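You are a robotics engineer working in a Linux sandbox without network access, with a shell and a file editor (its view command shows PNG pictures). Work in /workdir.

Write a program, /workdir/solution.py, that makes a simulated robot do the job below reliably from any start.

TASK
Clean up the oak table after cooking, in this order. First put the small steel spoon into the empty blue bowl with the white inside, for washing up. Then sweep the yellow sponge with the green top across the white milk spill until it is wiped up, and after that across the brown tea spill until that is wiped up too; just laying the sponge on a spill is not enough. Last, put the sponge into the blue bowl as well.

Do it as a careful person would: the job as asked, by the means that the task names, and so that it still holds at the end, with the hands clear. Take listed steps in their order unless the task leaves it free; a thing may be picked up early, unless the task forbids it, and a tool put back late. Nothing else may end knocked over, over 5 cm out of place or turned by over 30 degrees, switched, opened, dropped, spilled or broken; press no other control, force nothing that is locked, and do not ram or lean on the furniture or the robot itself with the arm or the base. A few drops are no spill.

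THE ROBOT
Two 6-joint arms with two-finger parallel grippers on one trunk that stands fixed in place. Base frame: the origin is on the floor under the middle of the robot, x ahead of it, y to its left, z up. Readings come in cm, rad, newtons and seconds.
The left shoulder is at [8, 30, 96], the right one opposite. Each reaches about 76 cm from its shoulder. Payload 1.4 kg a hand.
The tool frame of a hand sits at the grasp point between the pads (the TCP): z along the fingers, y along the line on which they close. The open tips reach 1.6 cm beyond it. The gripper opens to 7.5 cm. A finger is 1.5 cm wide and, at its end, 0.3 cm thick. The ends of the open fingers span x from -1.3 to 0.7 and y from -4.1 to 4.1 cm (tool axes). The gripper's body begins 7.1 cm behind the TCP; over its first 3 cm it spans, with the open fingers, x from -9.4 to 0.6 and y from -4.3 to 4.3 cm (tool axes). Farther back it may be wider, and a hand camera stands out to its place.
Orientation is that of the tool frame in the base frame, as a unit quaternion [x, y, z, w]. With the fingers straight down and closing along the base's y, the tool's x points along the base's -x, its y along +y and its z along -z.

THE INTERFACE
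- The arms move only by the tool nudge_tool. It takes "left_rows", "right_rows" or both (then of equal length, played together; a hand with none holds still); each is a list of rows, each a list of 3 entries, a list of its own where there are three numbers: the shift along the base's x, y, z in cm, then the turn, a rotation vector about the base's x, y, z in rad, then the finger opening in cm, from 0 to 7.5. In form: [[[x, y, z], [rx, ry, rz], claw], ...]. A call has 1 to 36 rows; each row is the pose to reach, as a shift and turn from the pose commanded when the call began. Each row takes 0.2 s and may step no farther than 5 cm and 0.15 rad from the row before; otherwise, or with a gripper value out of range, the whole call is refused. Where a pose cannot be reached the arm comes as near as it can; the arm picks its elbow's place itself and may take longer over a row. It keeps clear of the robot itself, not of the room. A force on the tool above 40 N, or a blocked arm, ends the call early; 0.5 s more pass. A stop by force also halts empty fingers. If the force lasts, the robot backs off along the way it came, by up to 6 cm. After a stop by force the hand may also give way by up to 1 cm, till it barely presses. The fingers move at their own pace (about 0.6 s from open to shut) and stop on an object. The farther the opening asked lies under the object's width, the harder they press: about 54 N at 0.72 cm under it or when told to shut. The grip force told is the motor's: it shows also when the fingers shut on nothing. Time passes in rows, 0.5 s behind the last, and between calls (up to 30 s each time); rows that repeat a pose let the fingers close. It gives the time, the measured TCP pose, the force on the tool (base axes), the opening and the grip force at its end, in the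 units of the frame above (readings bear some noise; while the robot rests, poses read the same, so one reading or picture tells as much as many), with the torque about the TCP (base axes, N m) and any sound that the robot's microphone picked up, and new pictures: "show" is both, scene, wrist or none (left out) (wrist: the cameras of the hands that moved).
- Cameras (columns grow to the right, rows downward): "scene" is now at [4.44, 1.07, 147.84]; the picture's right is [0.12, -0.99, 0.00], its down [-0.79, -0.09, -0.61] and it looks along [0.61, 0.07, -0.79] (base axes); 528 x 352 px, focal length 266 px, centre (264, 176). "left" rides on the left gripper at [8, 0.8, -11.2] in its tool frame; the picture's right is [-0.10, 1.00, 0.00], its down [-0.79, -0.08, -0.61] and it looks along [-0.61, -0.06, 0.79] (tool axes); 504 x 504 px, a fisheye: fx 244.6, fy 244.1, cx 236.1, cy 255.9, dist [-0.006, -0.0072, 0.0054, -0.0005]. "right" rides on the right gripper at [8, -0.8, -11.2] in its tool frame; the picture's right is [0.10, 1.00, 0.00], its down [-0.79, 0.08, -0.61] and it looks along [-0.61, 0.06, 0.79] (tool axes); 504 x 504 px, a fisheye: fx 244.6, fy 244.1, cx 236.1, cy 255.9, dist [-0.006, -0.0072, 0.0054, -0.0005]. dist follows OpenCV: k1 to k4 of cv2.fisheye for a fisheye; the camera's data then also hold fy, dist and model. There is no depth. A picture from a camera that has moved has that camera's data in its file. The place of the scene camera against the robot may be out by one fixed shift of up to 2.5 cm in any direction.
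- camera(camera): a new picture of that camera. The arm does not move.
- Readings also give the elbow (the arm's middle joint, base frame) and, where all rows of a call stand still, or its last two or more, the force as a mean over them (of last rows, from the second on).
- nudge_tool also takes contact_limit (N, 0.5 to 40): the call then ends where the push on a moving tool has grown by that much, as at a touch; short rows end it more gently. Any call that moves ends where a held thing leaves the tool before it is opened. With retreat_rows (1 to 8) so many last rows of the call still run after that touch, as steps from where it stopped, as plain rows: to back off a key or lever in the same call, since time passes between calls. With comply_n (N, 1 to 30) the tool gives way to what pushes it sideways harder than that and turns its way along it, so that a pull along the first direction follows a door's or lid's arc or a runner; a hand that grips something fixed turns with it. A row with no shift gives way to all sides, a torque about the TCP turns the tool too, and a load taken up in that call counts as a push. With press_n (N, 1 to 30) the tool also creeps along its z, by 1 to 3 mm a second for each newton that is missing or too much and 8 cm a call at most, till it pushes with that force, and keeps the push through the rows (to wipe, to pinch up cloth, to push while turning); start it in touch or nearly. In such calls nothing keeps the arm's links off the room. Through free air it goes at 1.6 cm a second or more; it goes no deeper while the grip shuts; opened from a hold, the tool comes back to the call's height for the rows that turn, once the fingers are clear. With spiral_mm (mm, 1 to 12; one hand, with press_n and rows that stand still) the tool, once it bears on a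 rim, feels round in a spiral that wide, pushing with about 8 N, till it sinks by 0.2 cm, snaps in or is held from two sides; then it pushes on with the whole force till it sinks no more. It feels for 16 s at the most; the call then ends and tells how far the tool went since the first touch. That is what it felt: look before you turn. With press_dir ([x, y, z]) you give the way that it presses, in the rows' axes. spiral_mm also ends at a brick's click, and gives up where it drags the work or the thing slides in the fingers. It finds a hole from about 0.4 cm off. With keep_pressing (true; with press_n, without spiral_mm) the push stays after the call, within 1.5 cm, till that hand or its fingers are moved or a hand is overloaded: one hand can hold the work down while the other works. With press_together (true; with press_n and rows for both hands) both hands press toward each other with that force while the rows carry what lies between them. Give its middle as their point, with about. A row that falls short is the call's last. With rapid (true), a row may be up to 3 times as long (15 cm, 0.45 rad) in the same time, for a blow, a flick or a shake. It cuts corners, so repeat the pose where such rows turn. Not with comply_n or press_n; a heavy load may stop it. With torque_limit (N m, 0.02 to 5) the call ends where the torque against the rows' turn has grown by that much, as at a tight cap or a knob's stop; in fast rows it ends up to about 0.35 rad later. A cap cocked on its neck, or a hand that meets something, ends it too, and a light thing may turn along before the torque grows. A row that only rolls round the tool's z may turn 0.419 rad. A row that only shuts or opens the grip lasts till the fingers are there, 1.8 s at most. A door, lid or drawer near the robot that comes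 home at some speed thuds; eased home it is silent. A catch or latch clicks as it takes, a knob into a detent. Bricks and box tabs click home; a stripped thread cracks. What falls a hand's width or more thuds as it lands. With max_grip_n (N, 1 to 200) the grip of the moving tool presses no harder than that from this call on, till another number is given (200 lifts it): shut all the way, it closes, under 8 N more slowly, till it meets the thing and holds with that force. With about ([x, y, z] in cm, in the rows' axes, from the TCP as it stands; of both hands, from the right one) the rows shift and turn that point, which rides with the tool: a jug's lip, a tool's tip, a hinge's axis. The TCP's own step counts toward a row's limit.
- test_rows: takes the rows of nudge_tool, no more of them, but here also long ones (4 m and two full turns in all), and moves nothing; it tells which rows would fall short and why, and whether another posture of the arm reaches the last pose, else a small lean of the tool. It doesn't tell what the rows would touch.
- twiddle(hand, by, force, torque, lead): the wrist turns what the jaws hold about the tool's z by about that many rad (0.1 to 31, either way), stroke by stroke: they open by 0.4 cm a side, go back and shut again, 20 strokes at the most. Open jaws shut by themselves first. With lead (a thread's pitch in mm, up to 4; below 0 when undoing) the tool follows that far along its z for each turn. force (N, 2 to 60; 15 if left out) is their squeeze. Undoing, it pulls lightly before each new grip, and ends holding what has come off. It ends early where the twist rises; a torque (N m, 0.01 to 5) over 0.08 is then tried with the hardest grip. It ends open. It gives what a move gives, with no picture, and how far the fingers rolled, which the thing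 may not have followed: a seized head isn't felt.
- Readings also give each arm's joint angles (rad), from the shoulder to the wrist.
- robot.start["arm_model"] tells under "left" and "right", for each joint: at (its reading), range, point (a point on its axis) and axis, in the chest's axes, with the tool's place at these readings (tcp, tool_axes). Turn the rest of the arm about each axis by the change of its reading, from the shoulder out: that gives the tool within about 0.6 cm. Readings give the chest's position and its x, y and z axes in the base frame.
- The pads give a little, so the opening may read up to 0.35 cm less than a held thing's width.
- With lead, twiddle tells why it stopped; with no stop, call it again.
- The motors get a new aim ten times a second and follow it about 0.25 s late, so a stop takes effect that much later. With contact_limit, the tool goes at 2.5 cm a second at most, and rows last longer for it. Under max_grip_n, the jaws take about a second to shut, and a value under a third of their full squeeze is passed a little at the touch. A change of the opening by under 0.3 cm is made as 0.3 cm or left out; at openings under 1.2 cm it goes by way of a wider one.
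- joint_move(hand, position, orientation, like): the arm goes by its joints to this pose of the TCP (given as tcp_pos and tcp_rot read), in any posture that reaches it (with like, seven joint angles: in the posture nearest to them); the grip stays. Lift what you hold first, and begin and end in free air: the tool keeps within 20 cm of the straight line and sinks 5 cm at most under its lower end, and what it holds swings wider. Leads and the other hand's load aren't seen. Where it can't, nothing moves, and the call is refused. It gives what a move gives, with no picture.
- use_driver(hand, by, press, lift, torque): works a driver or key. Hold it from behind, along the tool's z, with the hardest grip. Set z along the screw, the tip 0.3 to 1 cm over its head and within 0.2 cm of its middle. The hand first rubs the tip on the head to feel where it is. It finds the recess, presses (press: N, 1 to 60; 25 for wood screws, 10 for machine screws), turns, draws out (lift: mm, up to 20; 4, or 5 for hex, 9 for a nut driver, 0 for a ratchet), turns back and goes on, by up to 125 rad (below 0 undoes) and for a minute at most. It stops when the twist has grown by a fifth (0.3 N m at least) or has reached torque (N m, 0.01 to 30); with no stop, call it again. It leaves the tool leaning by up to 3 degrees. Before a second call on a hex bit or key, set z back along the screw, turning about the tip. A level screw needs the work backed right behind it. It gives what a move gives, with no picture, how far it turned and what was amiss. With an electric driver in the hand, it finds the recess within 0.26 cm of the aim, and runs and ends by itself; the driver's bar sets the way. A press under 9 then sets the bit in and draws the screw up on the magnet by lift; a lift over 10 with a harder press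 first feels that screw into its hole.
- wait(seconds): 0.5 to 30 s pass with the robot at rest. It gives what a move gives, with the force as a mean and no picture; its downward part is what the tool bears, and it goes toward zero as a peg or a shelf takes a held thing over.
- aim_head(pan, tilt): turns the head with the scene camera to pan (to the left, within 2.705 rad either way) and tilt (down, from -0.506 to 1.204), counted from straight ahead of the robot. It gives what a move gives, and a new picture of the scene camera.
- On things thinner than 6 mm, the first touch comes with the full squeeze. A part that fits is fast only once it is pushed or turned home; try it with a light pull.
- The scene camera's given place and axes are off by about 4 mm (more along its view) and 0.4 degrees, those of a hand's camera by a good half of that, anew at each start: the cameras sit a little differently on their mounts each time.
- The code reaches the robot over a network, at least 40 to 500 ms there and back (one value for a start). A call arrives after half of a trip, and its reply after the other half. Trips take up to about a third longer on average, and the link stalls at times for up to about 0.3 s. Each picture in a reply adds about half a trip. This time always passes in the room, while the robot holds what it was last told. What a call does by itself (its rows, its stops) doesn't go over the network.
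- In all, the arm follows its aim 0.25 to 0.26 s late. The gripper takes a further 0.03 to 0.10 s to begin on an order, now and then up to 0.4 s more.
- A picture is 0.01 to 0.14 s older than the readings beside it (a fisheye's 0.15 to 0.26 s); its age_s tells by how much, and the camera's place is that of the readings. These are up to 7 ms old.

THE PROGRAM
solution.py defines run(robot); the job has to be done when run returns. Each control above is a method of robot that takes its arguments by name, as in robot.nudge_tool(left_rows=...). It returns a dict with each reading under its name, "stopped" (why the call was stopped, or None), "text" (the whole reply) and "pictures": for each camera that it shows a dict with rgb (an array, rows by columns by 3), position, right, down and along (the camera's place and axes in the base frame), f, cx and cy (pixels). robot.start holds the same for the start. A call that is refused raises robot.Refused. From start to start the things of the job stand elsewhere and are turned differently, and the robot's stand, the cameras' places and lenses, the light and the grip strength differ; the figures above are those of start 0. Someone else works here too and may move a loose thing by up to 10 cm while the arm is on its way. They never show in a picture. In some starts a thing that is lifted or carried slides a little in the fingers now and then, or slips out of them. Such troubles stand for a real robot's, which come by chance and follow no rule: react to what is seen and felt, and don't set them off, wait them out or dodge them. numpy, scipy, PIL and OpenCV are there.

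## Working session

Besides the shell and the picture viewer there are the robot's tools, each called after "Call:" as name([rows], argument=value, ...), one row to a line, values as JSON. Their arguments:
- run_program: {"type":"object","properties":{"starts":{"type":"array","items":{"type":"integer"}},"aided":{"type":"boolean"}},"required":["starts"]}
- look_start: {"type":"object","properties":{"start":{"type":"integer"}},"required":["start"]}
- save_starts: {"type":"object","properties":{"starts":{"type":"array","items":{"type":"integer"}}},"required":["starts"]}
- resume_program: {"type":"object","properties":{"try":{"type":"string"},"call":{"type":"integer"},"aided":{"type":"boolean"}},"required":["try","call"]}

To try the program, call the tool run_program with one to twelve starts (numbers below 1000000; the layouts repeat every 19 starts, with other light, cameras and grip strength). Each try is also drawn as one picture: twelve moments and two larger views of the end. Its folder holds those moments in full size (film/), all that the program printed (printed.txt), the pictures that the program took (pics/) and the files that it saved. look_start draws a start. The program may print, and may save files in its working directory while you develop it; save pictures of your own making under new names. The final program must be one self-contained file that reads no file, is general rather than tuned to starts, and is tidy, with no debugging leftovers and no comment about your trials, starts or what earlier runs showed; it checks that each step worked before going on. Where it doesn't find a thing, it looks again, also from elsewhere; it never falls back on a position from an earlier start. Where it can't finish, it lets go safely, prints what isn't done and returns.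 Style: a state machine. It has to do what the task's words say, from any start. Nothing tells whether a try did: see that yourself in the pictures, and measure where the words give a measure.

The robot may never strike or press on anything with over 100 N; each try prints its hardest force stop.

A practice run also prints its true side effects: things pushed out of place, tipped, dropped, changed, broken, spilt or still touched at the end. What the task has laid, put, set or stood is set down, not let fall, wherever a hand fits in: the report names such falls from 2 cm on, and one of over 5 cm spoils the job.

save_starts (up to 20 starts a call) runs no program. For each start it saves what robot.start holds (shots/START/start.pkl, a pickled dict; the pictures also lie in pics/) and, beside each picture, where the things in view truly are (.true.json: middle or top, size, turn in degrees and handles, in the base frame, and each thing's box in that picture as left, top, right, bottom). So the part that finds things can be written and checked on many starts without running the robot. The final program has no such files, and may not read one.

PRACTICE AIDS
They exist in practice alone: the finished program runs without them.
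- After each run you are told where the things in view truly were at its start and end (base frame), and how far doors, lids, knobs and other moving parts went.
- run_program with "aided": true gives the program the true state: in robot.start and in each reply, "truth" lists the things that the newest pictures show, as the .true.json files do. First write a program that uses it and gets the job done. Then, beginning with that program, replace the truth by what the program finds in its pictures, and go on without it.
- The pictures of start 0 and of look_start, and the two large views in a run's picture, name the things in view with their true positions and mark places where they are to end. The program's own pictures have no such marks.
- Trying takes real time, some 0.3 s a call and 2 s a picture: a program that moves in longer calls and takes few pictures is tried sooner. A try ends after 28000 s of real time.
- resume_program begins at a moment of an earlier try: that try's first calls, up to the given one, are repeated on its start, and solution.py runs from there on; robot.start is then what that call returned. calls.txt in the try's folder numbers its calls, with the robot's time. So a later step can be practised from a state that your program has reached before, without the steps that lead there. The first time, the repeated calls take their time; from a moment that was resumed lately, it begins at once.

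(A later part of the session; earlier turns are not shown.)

```bash
cd /workdir/dev; cat p0_head.py p2_arm.py
```

```text
"""Clean up the table: spoon into the bowl, wipe up the milk, then the tea, sponge into the bowl.

A state machine. SURVEY looks at the table with both hands parked and picks the next open step;
the other states each do one move of that step, check it, and lead back to SURVEY.
Lengths are in cm and angles in rad, in the base frame. A hand pose is (x, y, z, heading, lean):
the fingers close level, across the heading, and lean from straight down toward the heading.
"""
from collections import Counter
from contextlib import suppress
from dataclasses import dataclass, replace
from enum import Enum, auto

import cv2
import numpy as np
from scipy.ndimage import map_coordinates
from scipy.optimize import least_squares
from scipy.spatial import ConvexHull
from scipy.spatial.transform import Rotation

STEPS = {"spoon": "put the spoon into the bowl", "milk": "wipe up the milk",
         "tea": "wipe up the tea", "sponge": "put the sponge into the bowl"}
SPILLS = ("milk", "tea")
HEAD_POSES = ((0.0, 0.95), (0.0, 0.8), (0.35, 0.9), (-0.35, 0.9), (0.0, 1.15))

TABLE = 85.0                            # nominal height of the top; touch and sight refine it
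ZONE = ((20.0, 80.0), (-58.0, 50.0))    # x and y range that the hands can work in
BOWL_RADIUS, BOWL_HEIGHT = 7.4, 6.8
SPONGE_LENGTH, SPONGE_WIDTH, SPONGE_HEIGHT = 9.0, 6.0, 3.2
SPONGE_PAD = 0.7                        # thickness of the green top
SPOON_LENGTH = 14.0
OAK = (0.26, 0.33)                      # log of red over green, and of green over blue
OPEN = 7.5                              # widest opening of the fingers
TIPS = 1.6                              # height of the TCP when the finger tips touch the table
CRUISE, CARRY = 15.0, 2.5               # heights over the table: of an empty hand, of what is carried
MAX_LEAN = 0.79                         # beyond this the hand's camera comes too near the table
STROKE, LANE = 9, 1.6                   # a wipe goes this far to each side of a spill, in lanes this far apart
WIPE_FORCE = 3
GENTLE_GRIP, SPONGE_GRIP, FULL_GRIP = 3, 8, 200
CAMERA_BALLS = np.array([[4, 0, -11, 2], [8, 0, -11.2, 2.8]])
UP = np.array([0.0, 0.0, 1.0])


class Setback(Exception):
    """A move did not work out: make the hands safe and look again."""


class Stuck(Exception):
    """The job cannot be carried on."""


@dataclass
class Thing:
    """Where something lies: its middle on the table top, and the way its length points.

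    A spoon's yaw points to the end of its handle. A sponge on its side has its green face to the right.
    """
    at: np.ndarray
    yaw: float = 0.0
    on_side: bool = False
    in_bowl: bool = False


# ---------------------------------------------------------------- geometry

def wrap(angle):
    return (angle + np.pi) % (2 * np.pi) - np.pi


def bearing(angle):
    """Level unit vectors at these angles from the base's x."""
    angle = np.asarray(angle, float)
    return np.stack([np.cos(angle), np.sin(angle), np.zeros_like(angle)], -1)


def azimuth(vector):
    return np.arctan2(vector[..., 1], vector[..., 0])


def apart(a, b):
    """Level distance."""
    return np.linalg.norm((a - b)[..., :2], axis=-1)


def on_table(x, y):
    return np.array([x, y, TABLE])


def ring(radius, count):
    return radius * bearing(np.arange(count) * 2 * np.pi / count)


def laid_out(points, at, yaw):
    """Points of a thing's own frame, for the thing at these places and yaws: shape (..., points, 3)."""
    along, across = bearing(yaw)[..., None, :], bearing(yaw + np.pi / 2)[..., None, :]
    return at[..., None, :] + points[:, :1] * along + points[:, 1:2] * across + points[:, 2:] * UP


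def rounded_box(length, width, heights, corner):
    """Points whose hull is an upright box with rounded corners."""
    angles = (np.arange(4)[:, None] + np.linspace(0, 1, 5)).ravel() * np.pi / 2
    signs = np.repeat([[1, 1, 0], [-1, 1, 0], [-1, -1, 0], [1, -1, 0]], 5, axis=0)
    outline = signs * [length / 2 - corner, width / 2 - corner, 0] + corner * bearing(angles)
    return np.vstack([outline + height * UP for height in heights])


def spoon_shapes():
    """Points whose hulls are the spoon's head, heaped with salt, and its handle."""
    oval = ring(1.0, 24)
    oval = np.sign(oval) * np.abs(oval) ** 0.75 * [2.25, 1.67, 0]
    head = np.vstack([oval * share + [-4.75, 0, height] for share, height in ((0.37, 0.2), (1, 0.9), (0.3, 1.65))])
    side = np.array([[-2.7, 0.32, 1.27], [2.4, 0.69, 0.8], [6.3, 0.79, 0.23], [7, 0.45, 0.23]])
    return head, np.vstack([side, side * [1, -1, 1]])


# ---------------------------------------------------------------- arms

def hand_poses(at, heading, lean):
    at, heading, lean = np.broadcast_arrays(at, np.asarray(heading)[..., None], np.asarray(lean)[..., None])
    return np.concatenate([at, heading[..., :1], lean[..., :1]], -1)


def raised(poses, height):
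    return poses + np.multiply.outer(height, [0, 0, 1, 0, 0])


def tool_axes(poses):
    """The tool's axes, as columns."""
    ahead, across = bearing(poses[..., 3]), bearing(poses[..., 3] + np.pi / 2)
    cos, sin = np.cos(poses[..., 4:]), np.sin(poses[..., 4:])
    return np.stack([-cos * ahead - sin * UP, across, sin * ahead - cos * UP], -1)


def hand_balls(opening):
    """Balls (x, y, z, radius) in the tool frame that stand for the fingers, the gripper and its camera."""
    half = np.array([[0, opening / 2, 1, 0.6], [-0.7, opening / 2, -3, 1.2], [-1, 3, -8, 1.5], [-8, 3, -8.5, 1.5]])
    return np.vstack([half, half * [1, -1, 1, 1], CAMERA_BALLS])


def gaps_to(obstacle, poses, balls):
    """How far each ball is beside and above an obstacle: an upright cylinder (middle, radius, height)."""
    middle, radius, height = obstacle
    centres = poses[..., None, :3] + balls[:, :3] @ np.swapaxes(tool_axes(poses), -1, -2)
    return apart(centres, middle) - radius - balls[:, 3], centres[..., 2] - TABLE - height - balls[:, 3]


class Link:
    """The robot, with its latest readings."""

    def __init__(self, robot):
        self.robot, self.readings = robot, dict(robot.start)

    def call(self, control, **arguments):
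        try:
            reply = getattr(self.robot, control)(**arguments)
        except self.robot.Refused as refusal:
            raise Setback(f"{control} was refused: {refusal}") from refusal
        self.readings.update(reply)
        return reply


class Arm:
    """One arm: what it can reach, and its moves. All moves aim from the measured pose, since the joints are soft."""

    UPPER, FORE, WRIST, TCP = 26.4, 25.2, 7.37, np.array([4.3, 0, 16.7])

    def __init__(self, link, side):
        self.link, self.side = link, side
        sign = 1 if side == "left" else -1
        self.base = np.array([6.0, 30.0 * sign, 96.0])
        self.rest = np.array([28.0, 45.0 * sign, TABLE + 18, 0.5 * sign, 0.3])
        self.opening = OPEN
        self.hold = None
        self.climb = 0.0            # the sum of all rises that were asked for

    def reading(self, name):
        return np.array(self.link.readings[f"{self.side}_{name}"], float)

    @property
    def axes(self):
        return Rotation.from_quat(self.reading("tcp_rot")).as_matrix()

    @property
    def pose(self):
        heading = azimuth(self.axes[:, 1]) - np.pi / 2
        fingers = self.axes[:, 2]
        return hand_poses(self.reading("tcp_pos"), heading, np.arctan2(fingers @ bearing(heading), -fingers[2]))

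    def slack(self, poses):
        """How far poses are from the arm's limits: below 0 out of reach, from 1 on comfortable."""
        axes = tool_axes(poses)
        wrist = poses[..., :3] - axes @ self.TCP - self.base
        out = bearing(azimuth(wrist))
        drop = np.arctan2(axes[..., 2, 2], (axes[..., 2] * out).sum(-1))
        far, high = apart(wrist, 0) - 2 - self.WRIST * np.cos(drop), wrist[..., 2] - self.WRIST * np.sin(drop)
        span = np.hypot(far, high)
        bend = np.arccos(np.clip((span ** 2 - self.UPPER ** 2 - self.FORE ** 2) / (2 * self.UPPER * self.FORE), -1, 1))
        fore = np.arctan2(high, far) - np.arctan2(self.UPPER * np.sin(bend), self.FORE + self.UPPER * np.cos(bend))
        hinge = np.cos(drop)[..., None] * UP - np.sin(drop)[..., None] * out
        roll = np.arctan2((hinge * axes[..., 1]).sum(-1), -(hinge * axes[..., 0]).sum(-1))
        return np.min([(self.UPPER + self.FORE - 0.5 - span) / 4, (span - 15) / 4,
                       (1.5 - np.abs(fore - drop - 0.24)) / 0.3, (2.0 - np.abs(roll)) / 0.3], axis=0)

    def ease(self, poses, obstacles, balls):
        """The slack, or the room to the obstacles where that is tighter; 1 at most."""
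        ease = np.minimum(self.slack(poses), 1)
        for obstacle in obstacles:
            ease = np.minimum(ease, np.maximum(*gaps_to(obstacle, poses, balls)).min(-1) / 2.5)
        return ease

    def within_reach(self, poses):
        """The poses, drawn toward the shoulder as far as is needed."""
        inward = hand_poses(bearing(azimuth(self.base - poses[..., :3])), 0.0, 0.0)
        drawn = poses + np.multiply.outer(np.arange(0, 20, 0.25), inward)
        first = (self.slack(drawn) >= 0).argmax(0)
        return poses + 0.25 * first[..., None] * inward

    def route(self, goal, obstacles, height):
        """Poses up, round the shoulder at this height or as much higher as the obstacles ask, and down."""
        def polar(pose):
            offset = pose[:3] - self.base
            return np.array([apart(offset, 0), azimuth(offset), wrap(pose[3] - azimuth(offset)), pose[4]])

        start = self.pose
        radius, angle, turn, lean = np.linspace(polar(start), polar(goal), 80).T
        level = self.base * [1, 1, 0] + radius[:, None] * bearing(angle) + height * UP
        path = hand_poses(level, angle + turn, lean)
        balls = hand_balls(self.opening) if self.hold is None else self.hold.balls()
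        for _ in range(2):
            path = self.within_reach(path)
            lift = np.zeros(len(path))
            for obstacle in obstacles:
                beside, above = gaps_to(obstacle, path, balls)
                lift = np.maximum(lift, np.where(beside < 2.5, 2.0 - above, 0).max(-1))
            path = raised(path, (lift - 1.5 * apart(path[:, None], path)).max(1))
        path[:, 2] = np.maximum(path[:, 2], np.maximum(start[2] - apart(path, start), goal[2] - apart(path, goal)))
        path = np.vstack([start, path, goal])
        path[:, 3] = np.unwrap(path[:, 3])
        return self.within_reach(np.vstack([np.linspace(*path[:2], 10), path[2:-2], np.linspace(*path[-2:], 10)]))

    def play(self, rows, **options):
        """Run rows, and make sure that nothing stopped them and that what was held still is."""
        reply = self.link.call("nudge_tool", **{f"{self.side}_rows": rows}, **options)
        self.climb += rows[-1][0][2]
        if self.hold is not None and not self.hold.is_firm():
            name, self.hold = self.hold.name, None
            raise Setback(f"the {name} slipped out of the {self.side} hand")
        if reply["stopped"]:
            raise Setback(f"the {self.side} hand was stopped: {reply['stopped']}")

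    def follow(self, path, step, rest=1):
        """Go along poses at this many cm a row."""
        path = np.vstack([self.pose, path])
        path[:, 3] = np.unwrap(path[:, 3])
        steps = np.diff(path, axis=0)
        rows = np.maximum(np.linalg.norm(steps[:, :3], axis=1) / step, np.linalg.norm(steps[:, 3:], axis=1) / 0.1)
        rows = np.concatenate([[0], np.cumsum(rows + 1e-6)])
        marks = np.r_[np.linspace(0, rows[-1], int(rows[-1]) + 2)[1:], [rows[-1]] * rest]
        poses = np.stack([np.interp(marks, rows, column) for column in path.T], -1)
        for part in np.array_split(poses, 1 + len(poses) // 34):
            shifts = part[:, :3] - self.reading("tcp_pos")
            turns = Rotation.from_matrix(tool_axes(part) @ self.axes.T).as_rotvec()
            lead = [[(shifts[0] / 2).tolist(), (turns[0] / 2).tolist(), self.opening]]
            lead *= bool(np.linalg.norm(shifts[0]) > 4.5 or np.linalg.norm(turns[0]) > 0.14)
            self.play(lead + [[shift.tolist(), turn.tolist(), self.opening] for shift, turn in zip(shifts, turns)])

    def travel(self, goal, obstacles=()):
        """Go to a pose: low and slowly with a load, above all that stands on the table without."""
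        if self.hold is None:
            self.follow(self.route(goal, obstacles, TABLE + CRUISE), 3.5)
        else:
            self.follow(self.route(goal, obstacles, TABLE + self.hold.height + CARRY), 2.5)
        self.settle(goal, 1.2)

    def settle(self, goal, tolerance, weights=(1, 1, 1), tries=3):
        """Aim again until the error, weighted along the heading, across it and upward, is small."""
        goal = self.within_reach(goal)
        for _ in range(tries):
            error = Rotation.from_rotvec(-goal[3] * UP).apply(self.pose[:3] - goal[:3])
            if np.linalg.norm(error * weights) < tolerance:
                return
            self.follow(goal, 2.0)

    def descend(self, goal, tolerance):
        """Go down in short steps, keeping to the line above the goal; tells whether the way was free."""
        height, lag = self.pose[2] - goal[2], self.pose[2] - self.climb
        for above in np.linspace(height, 0, 2 + int(max(height, 0) / 2))[1:]:
            self.follow(self.within_reach(raised(goal, above)), 1.0, rest=0)
            self.settle(raised(goal, above), tolerance, (0.4, 1, 0), tries=2)
            if self.pose[2] - self.climb > lag + 2.5:
                return False
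        return True

    def lift(self, height):
        """Rise straight up; the first centimetre of the command only takes the load off the joints."""
        goal = self.pose[2] + height
        for extra in (0.7, 0.2, 0.2, 0.2):
            left = goal - self.pose[2]
            if left < min(0.8, height / 3):
                return
            self.play([[[0, 0, rise], [0, 0, 0], self.opening]
                       for rise in np.linspace(0, left + extra, 3 + int(left / 1.5))[1:].tolist()])

    def stay(self, rows):
        return [[[0, 0, 0], [0, 0, 0], self.opening]] * rows

    def touch_down(self, force):
        self.play(self.stay(8), press_n=force, press_dir=[0, 0, -1])

    def set_fingers(self, opening, force=FULL_GRIP):
        self.opening = opening
        self.link.call("nudge_tool", **{f"{self.side}_rows": self.stay(5 if force == FULL_GRIP else 12)}, max_grip_n=force)

    def keep_off_brink(self, outward):
        """Roll and shift the hand a little, so that the finger on this side cannot hook under the table's edge."""
        ahead, across = bearing(self.pose[3]), bearing(self.pose[3] + np.pi / 2)
        side = np.clip(1.5 * outward @ across, -1, 1)
        self.play([[(-0.7 * side * share * across).tolist(), (0.15 * side * share * ahead).tolist(), self.opening]
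                   for share in (0.5, 1, 1)])

    def look(self):
        picture = self.link.call("camera", camera=self.side)["pictures"][self.side]
        return View(picture, self.reading("tcp_pos"), self.axes)


@dataclass
class Hold:
    """A way to hold the spoon or the sponge: from above and behind, across its width."""
    name: str
    arm: Arm
    turn: float         # from the thing's yaw to the hand's heading
    lean: float
    on_side: bool = False

    @property
    def ahead(self):
        """How far the thing's middle lies ahead of the TCP."""
        return -2.3 * np.cos(self.turn) if self.name == "spoon" else 3.2 * self.lean ** 2

    @property
    def height(self):
        """How far its underside lies below the TCP."""
        return TIPS if self.name == "spoon" else TIPS + 0.6

    @property
    def spread(self):
        """The opening that takes it in and lets it go."""
        return 4.5 if self.name == "spoon" else OPEN

    @property
    def width(self):
        """The opening while it is held."""
        return 1.2 if self.name == "spoon" else 2.0 if self.on_side else 4.2

    def is_firm(self):
        return self.arm.reading("opening") > (0.05 if self.name == "spoon" else 0.25 * self.width)

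    def poses(self, at, yaw, dip=0.0):
        """Hand poses that have the middle of its underside at these places, its yaw end dipped by this angle."""
        heading, dip = np.asarray(yaw + self.turn), dip * np.cos(self.turn)
        forward, up = bearing(heading), UP
        forward, up = np.cos(dip) * forward - np.sin(dip) * up, np.sin(dip) * forward + np.cos(dip) * up
        return hand_poses(at - self.ahead * forward + self.height * up, heading, self.lean - dip)

    def balls(self):
        """The hand's balls, with those of the held thing."""
        half = SPOON_LENGTH / 2 - 1 if self.name == "spoon" else SPONGE_LENGTH / 2 - 1
        sides = (0.0,) if self.name == "spoon" else (-2.0, 2.0)
        points = np.array([[x, y, 1.0] for x in np.linspace(-half, half, 5) for y in sides])
        pose = self.poses(np.zeros(3), 0.0)
        load = (points - pose[:3]) @ tool_axes(pose)
        return np.vstack([hand_balls(self.width + 1), np.c_[load, np.full(len(load), 1.2)]])
```

```bash
cd /workdir/dev; cat p4_job.py
```

```text
# ---------------------------------------------------------------- the job

class State(Enum):
    SURVEY = auto()
    PICK = auto()
    GRIP = auto()
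    OVER_BOWL = auto()
    STOW = auto()
    WIPE = auto()
    SET_DOWN = auto()
    RECOVER = auto()
    DONE = auto()


class Job:
    def __init__(self, robot):
        self.link = Link(robot)
        self.arms = [Arm(self.link, side) for side in ("left", "right")]
        self.table = Table()
        self.planner = Planner(self.arms, self.table)
        self.open_steps = list(STEPS)
        self.attempts = Counter()
        self.wipes = {name: [] for name in SPILLS}      # what remained after each wipe
        self.unchecked = None                           # the step that was last carried out
        self.hold = self.serves = self.purpose = None
        self.rise = 0.0                                 # how much higher the hand is over the bowl than it reads
        self.doubted = False                            # whether the bowl's place was doubted and then confirmed

    def run(self):
        handlers = {State.SURVEY: self.survey, State.PICK: self.pick, State.GRIP: self.grip,
                    State.OVER_BOWL: self.over_bowl, State.STOW: self.stow, State.WIPE: self.wipe,
                    State.SET_DOWN: self.set_down, State.RECOVER: self.recover}
        state = State.SURVEY
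        try:
            while state is not State.DONE:
                try:
                    state = handlers[state]()
                except Setback as setback:
                    print(f"Setback: {setback}.")
                    self.count("setbacks", 14)
                    state = State.RECOVER
            print("All is done.")
        except Stuck as stuck:
            self.give_up()
            print(f"Stopped, since {stuck}. Not done: {'; '.join(STEPS[step] for step in self.open_steps)}.")

    def count(self, what, limit):
        self.attempts[what] += 1
        if self.attempts[what] > limit:
            raise Stuck(f"there were too many {what}")

    # SURVEY

    def survey(self):
        """Look at the table, tick off what is done, and choose the hold for the next step."""
        self.park()
        table = self.table
        spoon_yaw = table.sighted["spoon"].yaw if "spoon" in table.sighted else 0.0
        table.sighted, table.close, table.top = {}, {}, None
        for view in self.views():
            self.read(view, spoon_yaw)
            if not self.missing():
                break
        else:
            raise Stuck(f"the {self.missing()[0]} cannot be found")
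        self.park()
        self.unchecked, self.doubted = None, False
        if not self.open_steps:
            return State.DONE
        if self.purpose != self.open_steps[0]:
            self.planner.failed.clear()
        self.purpose = self.open_steps[0]
        self.count(f"attempts to {STEPS[self.purpose]}", 8)
        self.hold, self.serves = self.planner.choose(tool_for(self.purpose), self.purpose)
        return State.PICK

    def park(self):
        for arm in self.arms:
            if np.linalg.norm(arm.pose[:3] - arm.rest[:3]) > 4:
                arm.travel(arm.rest)

    def views(self):
        """Views of the table: from the head at several angles, then from each hand."""
        for pan, tilt in HEAD_POSES:
            yield View(self.link.call("aim_head", pan=pan, tilt=tilt)["pictures"]["scene"])
        for arm in self.arms:
            for x, inward in ((38, 15), (48, 28)):
                at = np.array([x, arm.base[1] - np.sign(arm.base[1]) * inward, TABLE + 22])
                arm.travel(hand_poses(at, azimuth(at - arm.base), 0.35))
                view = arm.look()
                view.position, view.tcp = view.position - self.table.drift, view.tcp - self.table.drift
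                yield view
            self.park()

    def read(self, view, spoon_yaw):
        """Add what this view shows to what is known."""
        table, sighted = self.table, self.table.sighted
        top = TopView(view, TABLE)
        if table.top is None:
            table.top, table.edge = top, find_front_edge(top)
            if self.unchecked in SPILLS:
                self.wipes[self.unchecked].append(table.spills[self.unchecked].remains(top))
        if "bowl" not in sighted and (fit := find_bowl(view, ZONE, 0.6)):
            sighted["bowl"] = fit.thing
        bowl = sighted.get("bowl")
        if "sponge" not in sighted and (fit := find_sponge(view, bowl)):
            sighted["sponge"] = fit.thing
        if "spoon" not in sighted:
            covered = "spoon" not in self.open_steps and self.is_done("sponge")
            inside = bowl is not None and (covered or shows_spoon(view, bowl))
            if fit := find_spoon(view, ZONE, bowl, 0.68 if inside else 0.55):
                sighted["spoon"] = fit.thing
            elif inside:
                sighted["spoon"] = Thing(bowl.at, spoon_yaw, in_bowl=True)
        taken = [(thing.at, 10 if name == "bowl" else 6) for name, thing in sighted.items()]
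        for name in SPILLS:
            spill = None if name in table.spills else find_spill(top, name, taken)
            if spill is not None:
                table.spills[name] = spill
        self.open_steps = [step for step in STEPS if not self.is_done(step)]

    def is_done(self, step):
        if step in SPILLS:
            left = self.wipes[step]
            return bool(left) and (left[-1] < 0.3 or len(left) > 1 and left[-2] - 0.1 < left[-1] < 0.55)
        return step in self.table.sighted and self.table.sighted[step].in_bowl

    def missing(self):
        known = {*self.table.sighted, *self.table.spills}
        return [name for name in ("bowl", *STEPS) if name not in known]

    # PICK

    def pick(self):
        """Centre the open hand just above the thing, by its own camera."""
        hold, arm = self.hold, self.hold.arm
        clear = TIPS + 1.2 + (1.5 if hold.name == "spoon" else SPONGE_WIDTH if hold.on_side else SPONGE_HEIGHT)
        arm.opening = OPEN
        arm.travel(self.grasp_pose(clear + 4), self.table.obstacles())
        for _ in range(3):
            if self.look_at(arm, hold.name)[1] < 3.5:
                break
            arm.follow(arm.within_reach(self.grasp_pose(clear + 4)), 2.5)
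        arm.descend(self.grasp_pose(clear), 0.8)
        if self.look_at(arm, hold.name)[1] > 2.5:
            raise Setback(f"the {hold.name} has moved")
        self.table.calibrate(hold.name)
        arm.opening = hold.spread
        arm.settle(self.grasp_pose(clear), 0.3, (0.3, 1, 0.2), tries=4)
        return State.GRIP

    def grasp_pose(self, height):
        """The pose to take hold at, with the TCP this high over the table."""
        hold, thing = self.hold, self.table.place(self.hold.name)
        if self.planner.grasp_ease(hold, thing.at, thing.yaw) < -0.25:
            raise Setback(f"the {hold.name} no longer lies well for this hold")
        return raised(hold.poses(thing.at, thing.yaw), height - hold.height)

    def look_at(self, arm, name):
        """Find a thing with the hand's camera; gives the fit, and how far that is from where it was taken to be."""
        view, before = arm.look(), self.table.place(name)
        if name == "sponge":
            fit = find_sponge(view)
        else:
            fit = (find_bowl if name == "bowl" else find_spoon)(view, around(before.at, 20))
        if fit is None or np.linalg.norm(fit.tilt) > 0.2 or fit.thing.on_side != before.on_side:
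            raise Setback(f"the {arm.side} hand does not see the {name} as it was")
        if name == "sponge":
            fit.thing.yaw = before.yaw + wrap(2 * (fit.thing.yaw - before.yaw)) / 2
        self.table.close[name] = fit.thing
        return fit, apart(fit.thing.at, before.at)

    # GRIP

    def grip(self):
        """Feel for the table, close the fingers and lift. They close gently on the spoon, which holds salt."""
        hold, arm, table = self.hold, self.hold.arm, self.table
        goal = self.grasp_pose(TIPS + 1.2)
        if not arm.descend(goal, 0.4):
            raise Setback(f"the {arm.side} hand met something beside the {hold.name}")
        if hold.name == "spoon":
            if table.inside_edge(table.sighted["spoon"].at + goal[:3] - table.place("spoon").at) < 5:
                arm.keep_off_brink(np.array([-1, table.edge[1], 0]))
                arm.touch_down(3)
                arm.set_fingers(2.3, GENTLE_GRIP)
            arm.touch_down(3)
            arm.set_fingers(0.0, GENTLE_GRIP)
            arm.set_fingers(0.0)
        else:
            arm.touch_down(3)
            arm.lift(hold.height - TIPS)
            arm.set_fingers(0.0, SPONGE_GRIP)
        if not hold.is_firm():
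            arm.lift(1.5)
            raise Setback(f"the {arm.side} hand missed the {hold.name}")
        arm.hold = hold
        arm.lift(CARRY)
        if not self.serves:
            return State.SET_DOWN
        return State.WIPE if self.purpose in SPILLS else State.OVER_BOWL

    # OVER_BOWL

    def over_bowl(self):
        """Carry the thing level to above the bowl, and find that with the hand's camera."""
        hold, table = self.hold, self.table
        self.count("looks for the bowl", 16)
        goal = self.release_pose()
        above = raised(goal, TABLE + 14 - goal[2])
        hold.arm.travel(hand_poses(above[:3], above[3], hold.lean), table.obstacles(hold.name))
        if hold.name == "spoon":
            hold.arm.follow(hold.arm.within_reach(above), 1.0)
        fit, moved = self.look_at(hold.arm, "bowl")
        if moved > 3:
            self.doubted = False
            return State.OVER_BOWL
        table.calibrate("bowl")
        self.rise = np.clip(fit.rise, -0.7, 0.7)
        return State.STOW

    def release_pose(self):
        plan = self.planner.stow(self.hold)
        if plan.ease < -0.1:
            raise Setback("the bowl is out of reach with this hold")
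        return plan.poses

    # STOW

    def stow(self):
        """Lower the thing in and let go. If the bowl seems gone from under it, look once more from above."""
        hold, table = self.hold, self.table
        arm, goal = hold.arm, raised(self.release_pose(), -self.rise)
        arm.settle(raised(goal, arm.pose[2] - goal[2] - 1), 0.6, (1, 1, 0))
        for above in (3.5, 0):
            if not arm.descend(raised(goal, above), 0.5) and arm.pose[2] > goal[2] + 3.5:
                raise Setback(f"the {hold.name} met something on its way into the bowl")
            if not self.doubted and not shows_bowl(arm.look(), table.place("bowl")):
                self.doubted = True
                arm.lift(TABLE + 14 - arm.pose[2])
                return State.OVER_BOWL
        if hold.name == "spoon":
            table.sighted["spoon"].yaw = goal[3] - hold.turn
        self.let_go(arm, 2.8 if hold.name == "spoon" else OPEN)
        return State.SURVEY

    def let_go(self, arm, opening):
        """Open the fingers, higher up if they jam, and draw them slowly straight up."""
        arm.hold = None
        for _ in range(3):
            arm.set_fingers(opening)
            if arm.reading("opening") > opening - 0.7:
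                break
            arm.set_fingers(max(0.0, float(arm.reading("opening")) - 1))
            arm.lift(2)
        arm.follow(arm.within_reach(raised(arm.pose, np.linspace(0, 6, 7))), 1.2)

    # WIPE

    def wipe(self):
        """Press the sponge on the table beside the spill and sweep it to and fro, in three lanes."""
        hold, arm = self.hold, self.hold.arm
        ends = self.planner.wipe(hold, self.purpose).poses
        forward = hand_poses(bearing(ends[0, 3]), 0.0, 0.0)
        self.unchecked = self.purpose
        for shift, way in ((0, 1), (-LANE, -1), (LANE, 1)):
            lane = arm.within_reach(np.linspace(*ends[::way], 15) + shift * forward)
            start = lane[1]
            arm.travel(raised(start, CARRY), self.table.obstacles("sponge"))
            arm.descend(raised(start, 0.8), 0.7)
            arm.touch_down(WIPE_FORCE)
            stroke = np.vstack([lane[2:], lane[-1], lane[::-1], lane[0]])
            arm.play([[(pose[:3] - start[:3]).tolist(), [0, 0, 0], arm.opening] for pose in stroke],
                     press_n=WIPE_FORCE, press_dir=[0, 0, -1])
            arm.lift(CARRY)
        self.purpose = list(STEPS)[list(STEPS).index(self.purpose) + 1]
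        return State.SET_DOWN

    # SET_DOWN

    def set_down(self):
        """Lay the held thing on a free place, turned to suit what it is needed for next."""
        hold, arm = self.hold, self.hold.arm
        goal = self.planner.rest(hold, self.purpose)
        arm.travel(raised(goal, CARRY), self.table.obstacles(hold.name))
        arm.descend(raised(goal, 0.8), 1.0)
        arm.touch_down(2)
        self.let_go(arm, hold.spread)
        return State.SURVEY

    # RECOVER

    def recover(self):
        """Free the hands after a setback."""
        if self.hold is not None:
            self.planner.failed.append(self.hold)
        for arm in self.arms:
            if arm.hold is not None:
                arm.lift(max(0.5, TABLE + arm.hold.height + CARRY - arm.pose[2]))
                return State.SET_DOWN
            if arm.pose[2] < TABLE + 10:
                self.let_go(arm, max(arm.opening, self.hold.spread if self.hold else OPEN))
        return State.SURVEY

    def give_up(self):
        """Put down what is held and take the hands away, as far as that can still be done."""
        with suppress(Setback):
            if self.recover() is State.SET_DOWN:
                self.set_down()
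        for arm in self.arms:
            if arm.hold is not None:
                with suppress(Setback):
                    arm.play(arm.stay(30), press_n=3, press_dir=[0, 0, -1])
                with suppress(Setback):
                    self.let_go(arm, arm.hold.spread)
        with suppress(Setback):
            self.park()


def tool_for(step):
    return "spoon" if step == "spoon" else "sponge"


def run(robot):
    Job(robot).run()
```

```bash
cd /workdir/dev; cat p1_vision.py
```

```text
# ---------------------------------------------------------------- pictures

class View:
    """One picture with its camera. A hand camera's view also has the hand's place and axes."""

    def __init__(self, picture, tcp=None, tool=None):
        self.rgb = picture["rgb"].astype(np.float32)
        self.position = np.array(picture["position"], float)
        self.axes = np.array([picture["right"], picture["down"], picture["along"]], float)
        self.focal = np.array([picture["f"], picture.get("fy", picture["f"])])
        self.centre = np.array([picture["cx"], picture["cy"]]) - 0.5
        self.tcp, self.tool = tcp, tool
        self.angles = np.linspace(0, 1.35, 400)
        if picture.get("model") == "fisheye":
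            self.radii = self.angles * np.polyval([*picture["dist"][::-1], 1], self.angles ** 2)
        else:
            self.radii = np.tan(self.angles)
        rows, columns = np.indices(self.rgb.shape[:2])
        self.rays = self.rays_at(np.stack([columns, rows], -1))
        self.clear = np.ones(rows.shape, bool) if tcp is None else self.past_the_hand()
        self.balance()

    def balance(self):
        """Take out the colour cast, with the table's oak as the known colour."""
        colours, spots = Colours(self.rgb), self.hit(self.rays, TABLE)
        oak = self.clear & (colours.bright > 4) & (apart(spots, on_table(55, 0)) < 25)
        oak &= (np.abs(colours.red - OAK[0]) < 0.2) & (np.abs(colours.yellow - OAK[1]) < 0.2)
        if oak.sum() > 2000:
            cast = np.median(colours.red[oak]) - OAK[0], 0, OAK[1] - np.median(colours.yellow[oak])
            self.rgb *= np.exp(-np.array(cast, np.float32))

    def project(self, points):
        local = (points - self.position) @ self.axes.T
        off_axis = np.linalg.norm(local[..., :2], axis=-1) + 1e-9
        radius = np.interp(np.arctan2(off_axis, local[..., 2]), self.angles, self.radii)
        return self.centre + self.focal * local[..., :2] * (radius / off_axis)[..., None]

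    def rays_at(self, pixels):
        offset = (pixels - self.centre) / self.focal
        radius = np.linalg.norm(offset, axis=-1, keepdims=True) + 1e-9
        angle = np.interp(radius, self.radii, self.angles)
        return np.concatenate([offset / radius * np.sin(angle), np.cos(angle)], -1) @ self.axes

    def hit(self, rays, height):
        """Where rays meet the level plane at this height."""
        return self.position + rays * (height - self.position[2]) / np.minimum(rays[..., 2:], -0.02)

    def past_the_hand(self):
        """The pixels inside the lens's circle that the open fingers and the gripper leave free."""
        rays, eye = self.rays @ self.tool, (self.position - self.tcp) @ self.tool
        level = eye + rays * (1.8 - eye[2]) / np.maximum(rays[..., 2:], 0.02)
        between = (np.abs(level[..., 1]) < 3.2) & (level[..., 0] > -9)
        return ((level[..., 0] > 1.0) | between) & (self.rays @ self.axes[2] > np.cos(1.02))


class Colours:
    """Colour maps that shade changes little: log ratios of the channels."""

    def __init__(self, rgb):
        logs = np.log(np.maximum(rgb, 0) + 5)
        self.red = logs[..., 0] - logs[..., 1]
        self.yellow = logs[..., 1] - logs[..., 2]
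        self.white = logs.min(-1)
        self.bright = logs.max(-1)
        self.tint = np.abs(self.red - 0.05) + np.abs(self.yellow - 0.1)


class TopView(Colours):
    """A picture redrawn from straight above, true to scale at one height."""

    def __init__(self, view, height, zone=ZONE, step=0.25):
        self.corner, self.step = np.array([zone[0][0], zone[1][0]]), step
        x, y = np.meshgrid(np.arange(*zone[0], step), np.arange(*zone[1], step), indexing="ij")
        self.points = np.stack([x, y, np.full_like(x, TABLE)], -1)
        u, v = np.moveaxis(view.project(self.points + (height - TABLE) * UP).astype(np.float32), -1, 0)
        self.seen = cv2.remap(view.clear.astype(np.uint8), u, v, cv2.INTER_NEAREST) > 0
        rgb = cv2.remap(cv2.GaussianBlur(view.rgb, (0, 0), 0.7), u, v, cv2.INTER_LINEAR)
        rgb[~self.seen] = np.median(rgb[self.seen], axis=0) if self.seen.any() else 0
        super().__init__(rgb)

    def sample(self, values, points, order=0):
        """The map's values at these points; beyond its border, masks are false and the rest goes on unchanged."""
        cells = np.moveaxis((points[..., :2] - self.corner) / self.step, -1, 0)
        return map_coordinates(values, cells, order=order, mode="constant" if values.dtype == bool else "nearest")

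    def smooth(self, values, sigma):
        return cv2.GaussianBlur(values.astype(np.float32), (0, 0), sigma / self.step)

    def wood(self):
        """Cells with the colour of the table top."""
        warm = self.seen & (self.tint > 0.3) & (self.red > 0.15)
        like = self.seen & (self.tint > 0.17)
        for values, spread in ((self.red, 0.22), (self.yellow, 0.3), (self.bright, 0.7)):
            like &= np.abs(values - np.median(values[warm] if warm.any() else values)) < spread
        return like


def around(at, half):
    return (at[0] - half, at[0] + half), (at[1] - half, at[1] + half)


@dataclass
class Fit:
    """A thing fitted to a picture, with the hand's true tilt and rise against its readings."""
    thing: Thing
    tilt: np.ndarray
    rise: float
    misfit: float
    cost: float = 0.0


def fit_outlines(view, outlines, guess):
    """Fit a thing to outlines: pairs of (rays through the outline, points of each convex part within it)."""
    pivot = view.position if view.tcp is None else view.tcp
    loose = np.array([30, 30, 3] + ([0.005, 0.005, 1.0] if view.tcp is None else [0.06, 0.06, 0.6]))
    start = np.array([guess.at[0], guess.at[1], guess.yaw, 0, 0, 0])
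    ahead = outlines[0][0].mean(0)
    frame = Rotation.align_vectors([UP], [ahead])[0]

    def flat(rays):
        rays = frame.apply(rays)
        return view.focal[0] * rays[:, :2] / np.maximum(rays[:, 2:], 1e-3)

    def gaps(p):
        turn = Rotation.from_rotvec([p[3], p[4], 0])
        eye = pivot + turn.apply(view.position - pivot) + p[5] * UP

        def outside(pixels, part):
            rays = turn.inv().apply(laid_out(part, on_table(p[0], p[1]), p[2]) - eye)
            sides = ConvexHull(flat(rays), qhull_options="QJ").equations
            return (pixels @ sides[:, :2].T + sides[:, 2]).max(1)

        return np.concatenate([np.min([outside(pixels, part) for part in parts], 0) for pixels, parts in seen])

    def residuals(p, scale):
        gap = gaps(p)
        robust = np.sign(gap) * scale * np.sqrt(np.log1p((gap / scale) ** 2))
        return np.concatenate([robust * np.sqrt(20 / len(gap)), (p - start) / loose])

    seen = [(flat(rays), parts) for rays, parts in outlines]
    best = start
    for scale in (20.0, 2.0):
        best = least_squares(residuals, best, args=(scale,), x_scale=[1, 1, 0.1, 0.05, 0.05, 0.5],
                             method="lm", max_nfev=300).x
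    return Fit(replace(guess, at=on_table(best[0], best[1]), yaw=best[2]), np.array([best[3], best[4], 0]), best[5],
               np.percentile(np.abs(gaps(best)), 70), (residuals(best, 2.0) ** 2).sum())


def outline_rays(view, mask, window):
    """Rays through the border of a mask's large parts, except where they run out of the window."""
    fine = cv2.resize(mask.astype(np.float32), None, fx=3, fy=3, interpolation=cv2.INTER_LINEAR)
    contours, _ = cv2.findContours((fine > 0.5).astype(np.uint8), cv2.RETR_EXTERNAL, cv2.CHAIN_APPROX_NONE)
    if not contours:
        return np.zeros((0, 3))
    longest = max(len(contour) for contour in contours)
    pixels = (np.vstack([contour for contour in contours if len(contour) > 0.25 * longest])[:, 0] - 1) / 3
    free = cv2.erode(window.astype(np.uint8), np.ones((5, 5), np.uint8), borderValue=0)
    columns, rows = np.clip(pixels, 0, None).astype(int).T
    pixels = pixels[free[rows, columns] > 0]
    return view.rays_at(pixels[::max(1, len(pixels) // 120)])


def find_sponge(view, bowl=None):
    """The yellow and green blob of a sponge's size, fitted lying flat or on its side."""
    rgb = cv2.GaussianBlur(view.rgb, (0, 0), 0.7)
    colours = Colours(rgb)
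    spots = view.hit(view.rays, TABLE + SPONGE_HEIGHT)
    area = ((spots - view.position) ** 2).sum(-1) / view.focal.prod()
    inside = view.clear & (colours.bright > 2.9)
    for axis, (low, high) in enumerate(ZONE):
        inside &= (spots[..., axis] > low - 10) & (spots[..., axis] < high)
    green = inside & (colours.red < -0.02) & (colours.yellow - colours.red > 0.16)
    both = green | inside & (colours.yellow - colours.red > 0.4)
    both = cv2.morphologyEx(both.astype(np.uint8), cv2.MORPH_OPEN, np.ones((3, 3), np.uint8))
    count, labels = cv2.connectedComponents(both)
    deep_green = green & (colours.red < -0.06) & (colours.yellow - colours.red > 0.25)
    sizes, greens = (np.bincount(labels.ravel(), (area * mask).ravel(), count) for mask in (both, deep_green))
    greens[(sizes < 10) | (sizes > 130)] = 0
    if greens.max() < 0.6:
        return None
    whole = labels == greens.argmax()
    green &= whole
    if bowl is not None and apart(view.hit(view.rays[whole].mean(0), TABLE + BOWL_HEIGHT), bowl.at) < 5.5:
        return Fit(Thing(bowl.at, in_bowl=True), np.zeros(3), 0.0, 0.0)

    def guess(mask):
        (x, y), (a, b), angle = cv2.minAreaRect(spots[mask][:, :2].astype(np.float32))
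        return Thing(on_table(x, y), np.radians(angle) + (np.pi / 2 if b > a else 0))

    outline = outline_rays(view, whole, view.clear)
    if len(outline) < 20:
        return None
    box = rounded_box(SPONGE_LENGTH, SPONGE_WIDTH, (0, SPONGE_HEIGHT), 0.6)
    flat = (outline, [box])
    fits = []
    if green.sum() > 0.3 * whole.sum():
        pad = rounded_box(SPONGE_LENGTH, SPONGE_WIDTH, (SPONGE_HEIGHT - SPONGE_PAD, SPONGE_HEIGHT), 0.6)
        fits.append(fit_outlines(view, [flat, (outline_rays(view, green, view.clear), [pad])], guess(green)))
    if not fits or fits[0].misfit > 2.0:
        upright = (outline, [box[:, [0, 2, 1]] + [0, -SPONGE_HEIGHT / 2, SPONGE_WIDTH / 2]])
        for turn in np.arange(4) * np.pi / 4:
            first = replace(guess(whole), yaw=guess(whole).yaw + turn)
            fits.append(fit_outlines(view, [flat], first))
            fits.append(fit_outlines(view, [upright], replace(first, on_side=True)))
    best = min(fits, key=lambda fit: fit.misfit)
    if best.thing.on_side:
        to_green = view.rays[green].mean(0) - view.rays[whole].mean(0)
        best.thing.yaw += np.pi * (to_green @ bearing(best.thing.yaw + np.pi / 2) > 0)
    return best if best.misfit < 4.0 else None


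def find_bowl(view, zone=ZONE, least=0.4):
    """The white disc of the rim's size with some blue at its border."""
    top = TopView(view, TABLE + BOWL_HEIGHT, zone)
    white = top.smooth(top.white - 2 * np.minimum(top.tint, 0.4), 0.25)
    spokes = ring(1.0, 48)
    centres = top.points[::2, ::2].reshape(-1, 1, 3)
    inner, outer = (top.sample(white, centres + (BOWL_RADIUS + d) * spokes) for d in (-0.9, 0.9))
    scores = np.clip(inner - outer, 0, 0.6).mean(1) / 0.6
    centre = centres[scores.argmax(), 0]
    if scores.max() < least:
        return None
    border = centre + np.vstack([ring(radius, 90) for radius in np.arange(6.5, 11, 0.25)])
    if view.tcp is None and (top.sample(top.red + top.yellow, border) < 0.03).sum() < 5:
        return None
    radii = np.arange(-1.4, 1.4, 0.05) + BOWL_RADIUS
    points = centre + BOWL_HEIGHT * UP + radii[:, None, None] * spokes
    pixels = view.project(points)[..., ::-1]
    whiteness = Colours(cv2.GaussianBlur(view.rgb, (0, 0), 0.8))
    profile = map_coordinates(np.exp(whiteness.white), np.moveaxis(pixels, -1, 0), order=1, mode="nearest")
    steps = profile[:-4] - profile[4:]
    edge = points[steps.argmax(0) + 2, np.arange(len(spokes))]
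    beyond = profile[np.minimum(steps.argmax(0) + 8, len(radii) - 1), np.arange(len(spokes))]
    rays = (edge - view.position)[profile.max(0) > 1.4 * beyond]
    if len(rays) < 16:
        return None
    rays /= np.linalg.norm(rays, axis=1, keepdims=True)
    DBG('bowl score', scores.max())
    return fit_outlines(view, [(rays, [ring(BOWL_RADIUS, 72) + BOWL_HEIGHT * UP])], Thing(centre))


def off_bowl(view, rays, bowl):
    """How far rays pass outside the bowl, taken as half a ball; below 0 they meet it."""
    rays, middle = rays / np.linalg.norm(rays, axis=-1, keepdims=True), bowl.at + BOWL_HEIGHT * UP
    to_rim = (middle[2] - view.position[2]) / np.minimum(rays[..., 2], -0.02)
    nearest = view.position + rays * np.maximum(rays @ (middle - view.position), to_rim)[..., None]
    return np.linalg.norm(nearest - middle, axis=-1) - BOWL_RADIUS


def shows_bowl(view, bowl):
    """Whether a view from very near has no wood where the bowl should be, and no blue or white just beyond it."""
    colours, outside = Colours(cv2.GaussianBlur(view.rgb, (0, 0), 1.0)), off_bowl(view, view.rays, bowl)
    inside, beyond = outside < -1.2, view.clear & (outside > 1.5) & (outside < 5)
    wood = (colours.red > 0.18) & (np.abs(colours.yellow - colours.red - 0.07) < 0.2) & (colours.bright > 3.3)
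    white = (colours.tint < 0.15) & (colours.bright > np.percentile(colours.bright[inside], 80) - 0.3)
    blue = colours.red + colours.yellow < -0.5
    DBG('bowl check', (wood & inside).sum() / inside.sum(), ((blue | white) & beyond).sum() / inside.sum())
    return (wood & inside).sum() + ((blue | white) & beyond).sum() < 0.15 * inside.sum()


def find_spoon(view, zone=ZONE, bowl=None, least=0.55):
    """The grey streak with a wide head that has wood on both sides."""
    top = TopView(view, TABLE + 0.7, zone, 0.2)
    tint, wood = top.smooth(np.minimum(top.tint, 0.6), 0.15), top.smooth(top.wood(), 0.3) > 0.4
    tint[top.smooth(top.white, 0.3) < np.median(top.white) - 0.5] = 0.6
    if bowl is not None:
        tint[off_bowl(view, top.points - view.position, bowl) < 0.5] = 0.6
    stations = np.linspace(0.5 - SPOON_LENGTH / 2, SPOON_LENGTH / 2 - 0.5, 14)
    head = (stations > -6.2) & (stations < -3)
    body, flank = np.where(head, 0.9, 0.1), np.where(stations < -2, 2.7, 1.5)
    probes = np.stack([np.stack([stations, side, 0 * side], -1)
                       for side in (-flank, -body, 0 * body, body, flank)]).reshape(-1, 3)

    def best_of(centres, yaws, order):
        scores = []
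        for yaw in yaws:
            points = laid_out(probes, centres, yaw).reshape(len(centres), 5, -1, 3)
            values = top.sample(tint, points, order)
            contrast = np.minimum(values[:, 0], values[:, 4]) - values[:, 1:4].mean(1)
            free = top.sample(wood, points[:, ::4]).mean(2).min(1)
            scores.append(np.tanh(contrast / 0.25).mean(1) * np.minimum(free / 0.6, 1) ** 2)
        turn, place = np.unravel_index(np.argmax(scores), np.shape(scores))
        return Thing(centres[place], yaws[turn]), scores[turn][place]

    greyer = top.smooth(tint, 1.2) - tint > 0.04
    centres = top.points[::2, ::2][greyer[::2, ::2]]
    if not len(centres):
        return None
    spoon, _ = best_of(centres, np.radians(np.arange(0, 360, 5)), 0)
    nudges = np.stack(np.meshgrid(np.arange(-12, 13) * 0.1, np.arange(-5, 6) * 0.1, [0.0]), -1).reshape(-1, 3)
    spoon, score = best_of(laid_out(nudges, spoon.at, spoon.yaw), spoon.yaw + np.radians(np.arange(-5, 6)), 1)
    DBG('spoon score', score)
    if score < least:
        return None
    return Fit(spoon, np.zeros(3), 0.0, 0.0) if view.tcp is None else outline_spoon(view, spoon)


def outline_spoon(view, line):
    """Fit the spoon to the grey along this line of a close view. A slanting view leaves its ends in doubt."""
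    spots = view.hit(view.rays, TABLE + 0.7) - line.at
    along, across = (np.abs(spots @ bearing(line.yaw + turn)) for turn in (0, np.pi / 2))
    near = view.clear & (along < 16) & (across < 2.6)
    tint = Colours(cv2.GaussianBlur(view.rgb, (0, 0), 0.8)).tint
    grey = (near & (tint < 0.55 * np.percentile(tint[near], 75))).astype(np.uint8)
    count, labels = cv2.connectedComponents(cv2.morphologyEx(grey, cv2.MORPH_CLOSE, np.ones((5, 5), np.uint8)))
    on_axis = np.bincount(labels[(labels > 0) & (along < 6) & (across < 0.5)], minlength=count)
    outline = outline_rays(view, on_axis[labels] > 15, near)
    if len(outline) < 20:
        return None
    guesses = [Thing(line.at + shift * bearing(line.yaw), line.yaw + turn) for turn in (0, np.pi) for shift in (0, -3, 3)]
    best = min((fit_outlines(view, [(outline, spoon_shapes())], guess) for guess in guesses), key=lambda fit: fit.cost)
    return best if best.misfit < 5 else None


def shows_spoon(view, bowl):
    """Whether dark steel breaks the even white inside the bowl."""
    top = TopView(view, TABLE + BOWL_HEIGHT, around(bowl.at, 10))
    darker = cv2.morphologyEx(top.white, cv2.MORPH_BLACKHAT, cv2.getStructuringElement(cv2.MORPH_ELLIPSE, (15, 15)))
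    area = (darker[apart(top.points, bowl.at) < BOWL_RADIUS - 0.9] > 0.25).sum() * top.step ** 2
    DBG('dark area', area)
    return area > 3.5


def find_front_edge(top):
    """The table's near edge, x = a + b y: the longest line with the bright top beyond it."""
    y = np.arange(-40.0, 40.0)
    lines = np.stack(np.meshgrid(np.arange(ZONE[0][0] + 1, 55, 0.25), np.arange(-0.3, 0.3, 0.01)), -1).reshape(-1, 2)
    points = np.stack(np.broadcast_arrays(lines[:, :1] + lines[:, 1:] * y, y), -1)
    step = top.sample(top.bright, points + [0.6, 0]) - top.sample(top.bright, points - [0.6, 0])
    return lines[np.clip(step, 0, 0.7).mean(1).argmax()]


@dataclass
class Spill:
    """A puddle: its middle, the table cells that it covers, and how much they differ from the wood."""
    name: str
    at: np.ndarray
    cells: np.ndarray
    depth: float = 1.0

    def remains(self, top):
        """How strongly its worst patch still shows, as a share of what it did at first."""
        tone = top.smooth(cv2.medianBlur(-top.red if self.name == "milk" else top.yellow, 3), 0.5)
        wood = np.median(top.sample(tone, self.at + ring(5.0, 36)))
        return (np.percentile(top.sample(tone, self.cells), 95) - wood) / self.depth


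def find_spill(top, name, taken):
    """The smooth patch with the tone of milk or tea that has plain wood all around it, away from taken places."""
    speck = np.ones((5, 5), np.uint8)
    bright = cv2.morphologyEx(top.bright, cv2.MORPH_OPEN, speck)
    red, yellow = (cv2.morphologyEx(values, cv2.MORPH_CLOSE, speck) for values in (top.red, top.yellow))
    border, disc = ring(4.8, 24), np.vstack([ring(0.7, 4), ring(1.4, 8), ring(2.0, 12)])

    def against_wood(centres, offsets):
        return [top.sample(tone, centres + offsets) - np.median(top.sample(tone, centres + border), -1, keepdims=True)
                for tone in (red, yellow, bright)]

    def likeness(centres, offsets):
        redder, yellower, brighter = against_wood(centres, offsets)
        if name == "milk":
            return np.clip(np.minimum(-(redder + yellower) / 0.2 - 1, brighter / 0.1 + 1.5), 0, 1)
        return np.exp(-((redder - 0.07) / 0.065) ** 2 - ((yellower - 0.19) / 0.12) ** 2 - ((brighter + 0.23) / 0.17) ** 2)

    centres = top.points[::2, ::2].reshape(-1, 1, 3)
    usable = top.sample(top.wood(), centres + border).mean(1) > 0.6
    for place, radius in taken:
        usable &= apart(centres[:, 0], place) > radius
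    centres = centres[usable]
    if not len(centres):
        return None
    redder, yellower, brighter = against_wood(centres, border)
    plain = (np.abs(redder) + np.abs(yellower) < 0.15) & (np.abs(brighter) < 0.2)
    scores = likeness(centres, disc).mean(1) * plain.mean(1)
    centre = centres[scores.argmax(), 0]
    DBG(name + ' score', scores.max(), np.where(apart(centres[:, 0], centre) > 5, scores, 0).max())
    if scores.max() < 0.35:
        return None
    offsets = top.points[apart(top.points, centre) < 4.2] - centre
    cells = centre + offsets[likeness(centre, offsets) > 0.4]
    spill = Spill(name, cells.mean(0), cells)
    return replace(spill, depth=spill.remains(top))
```

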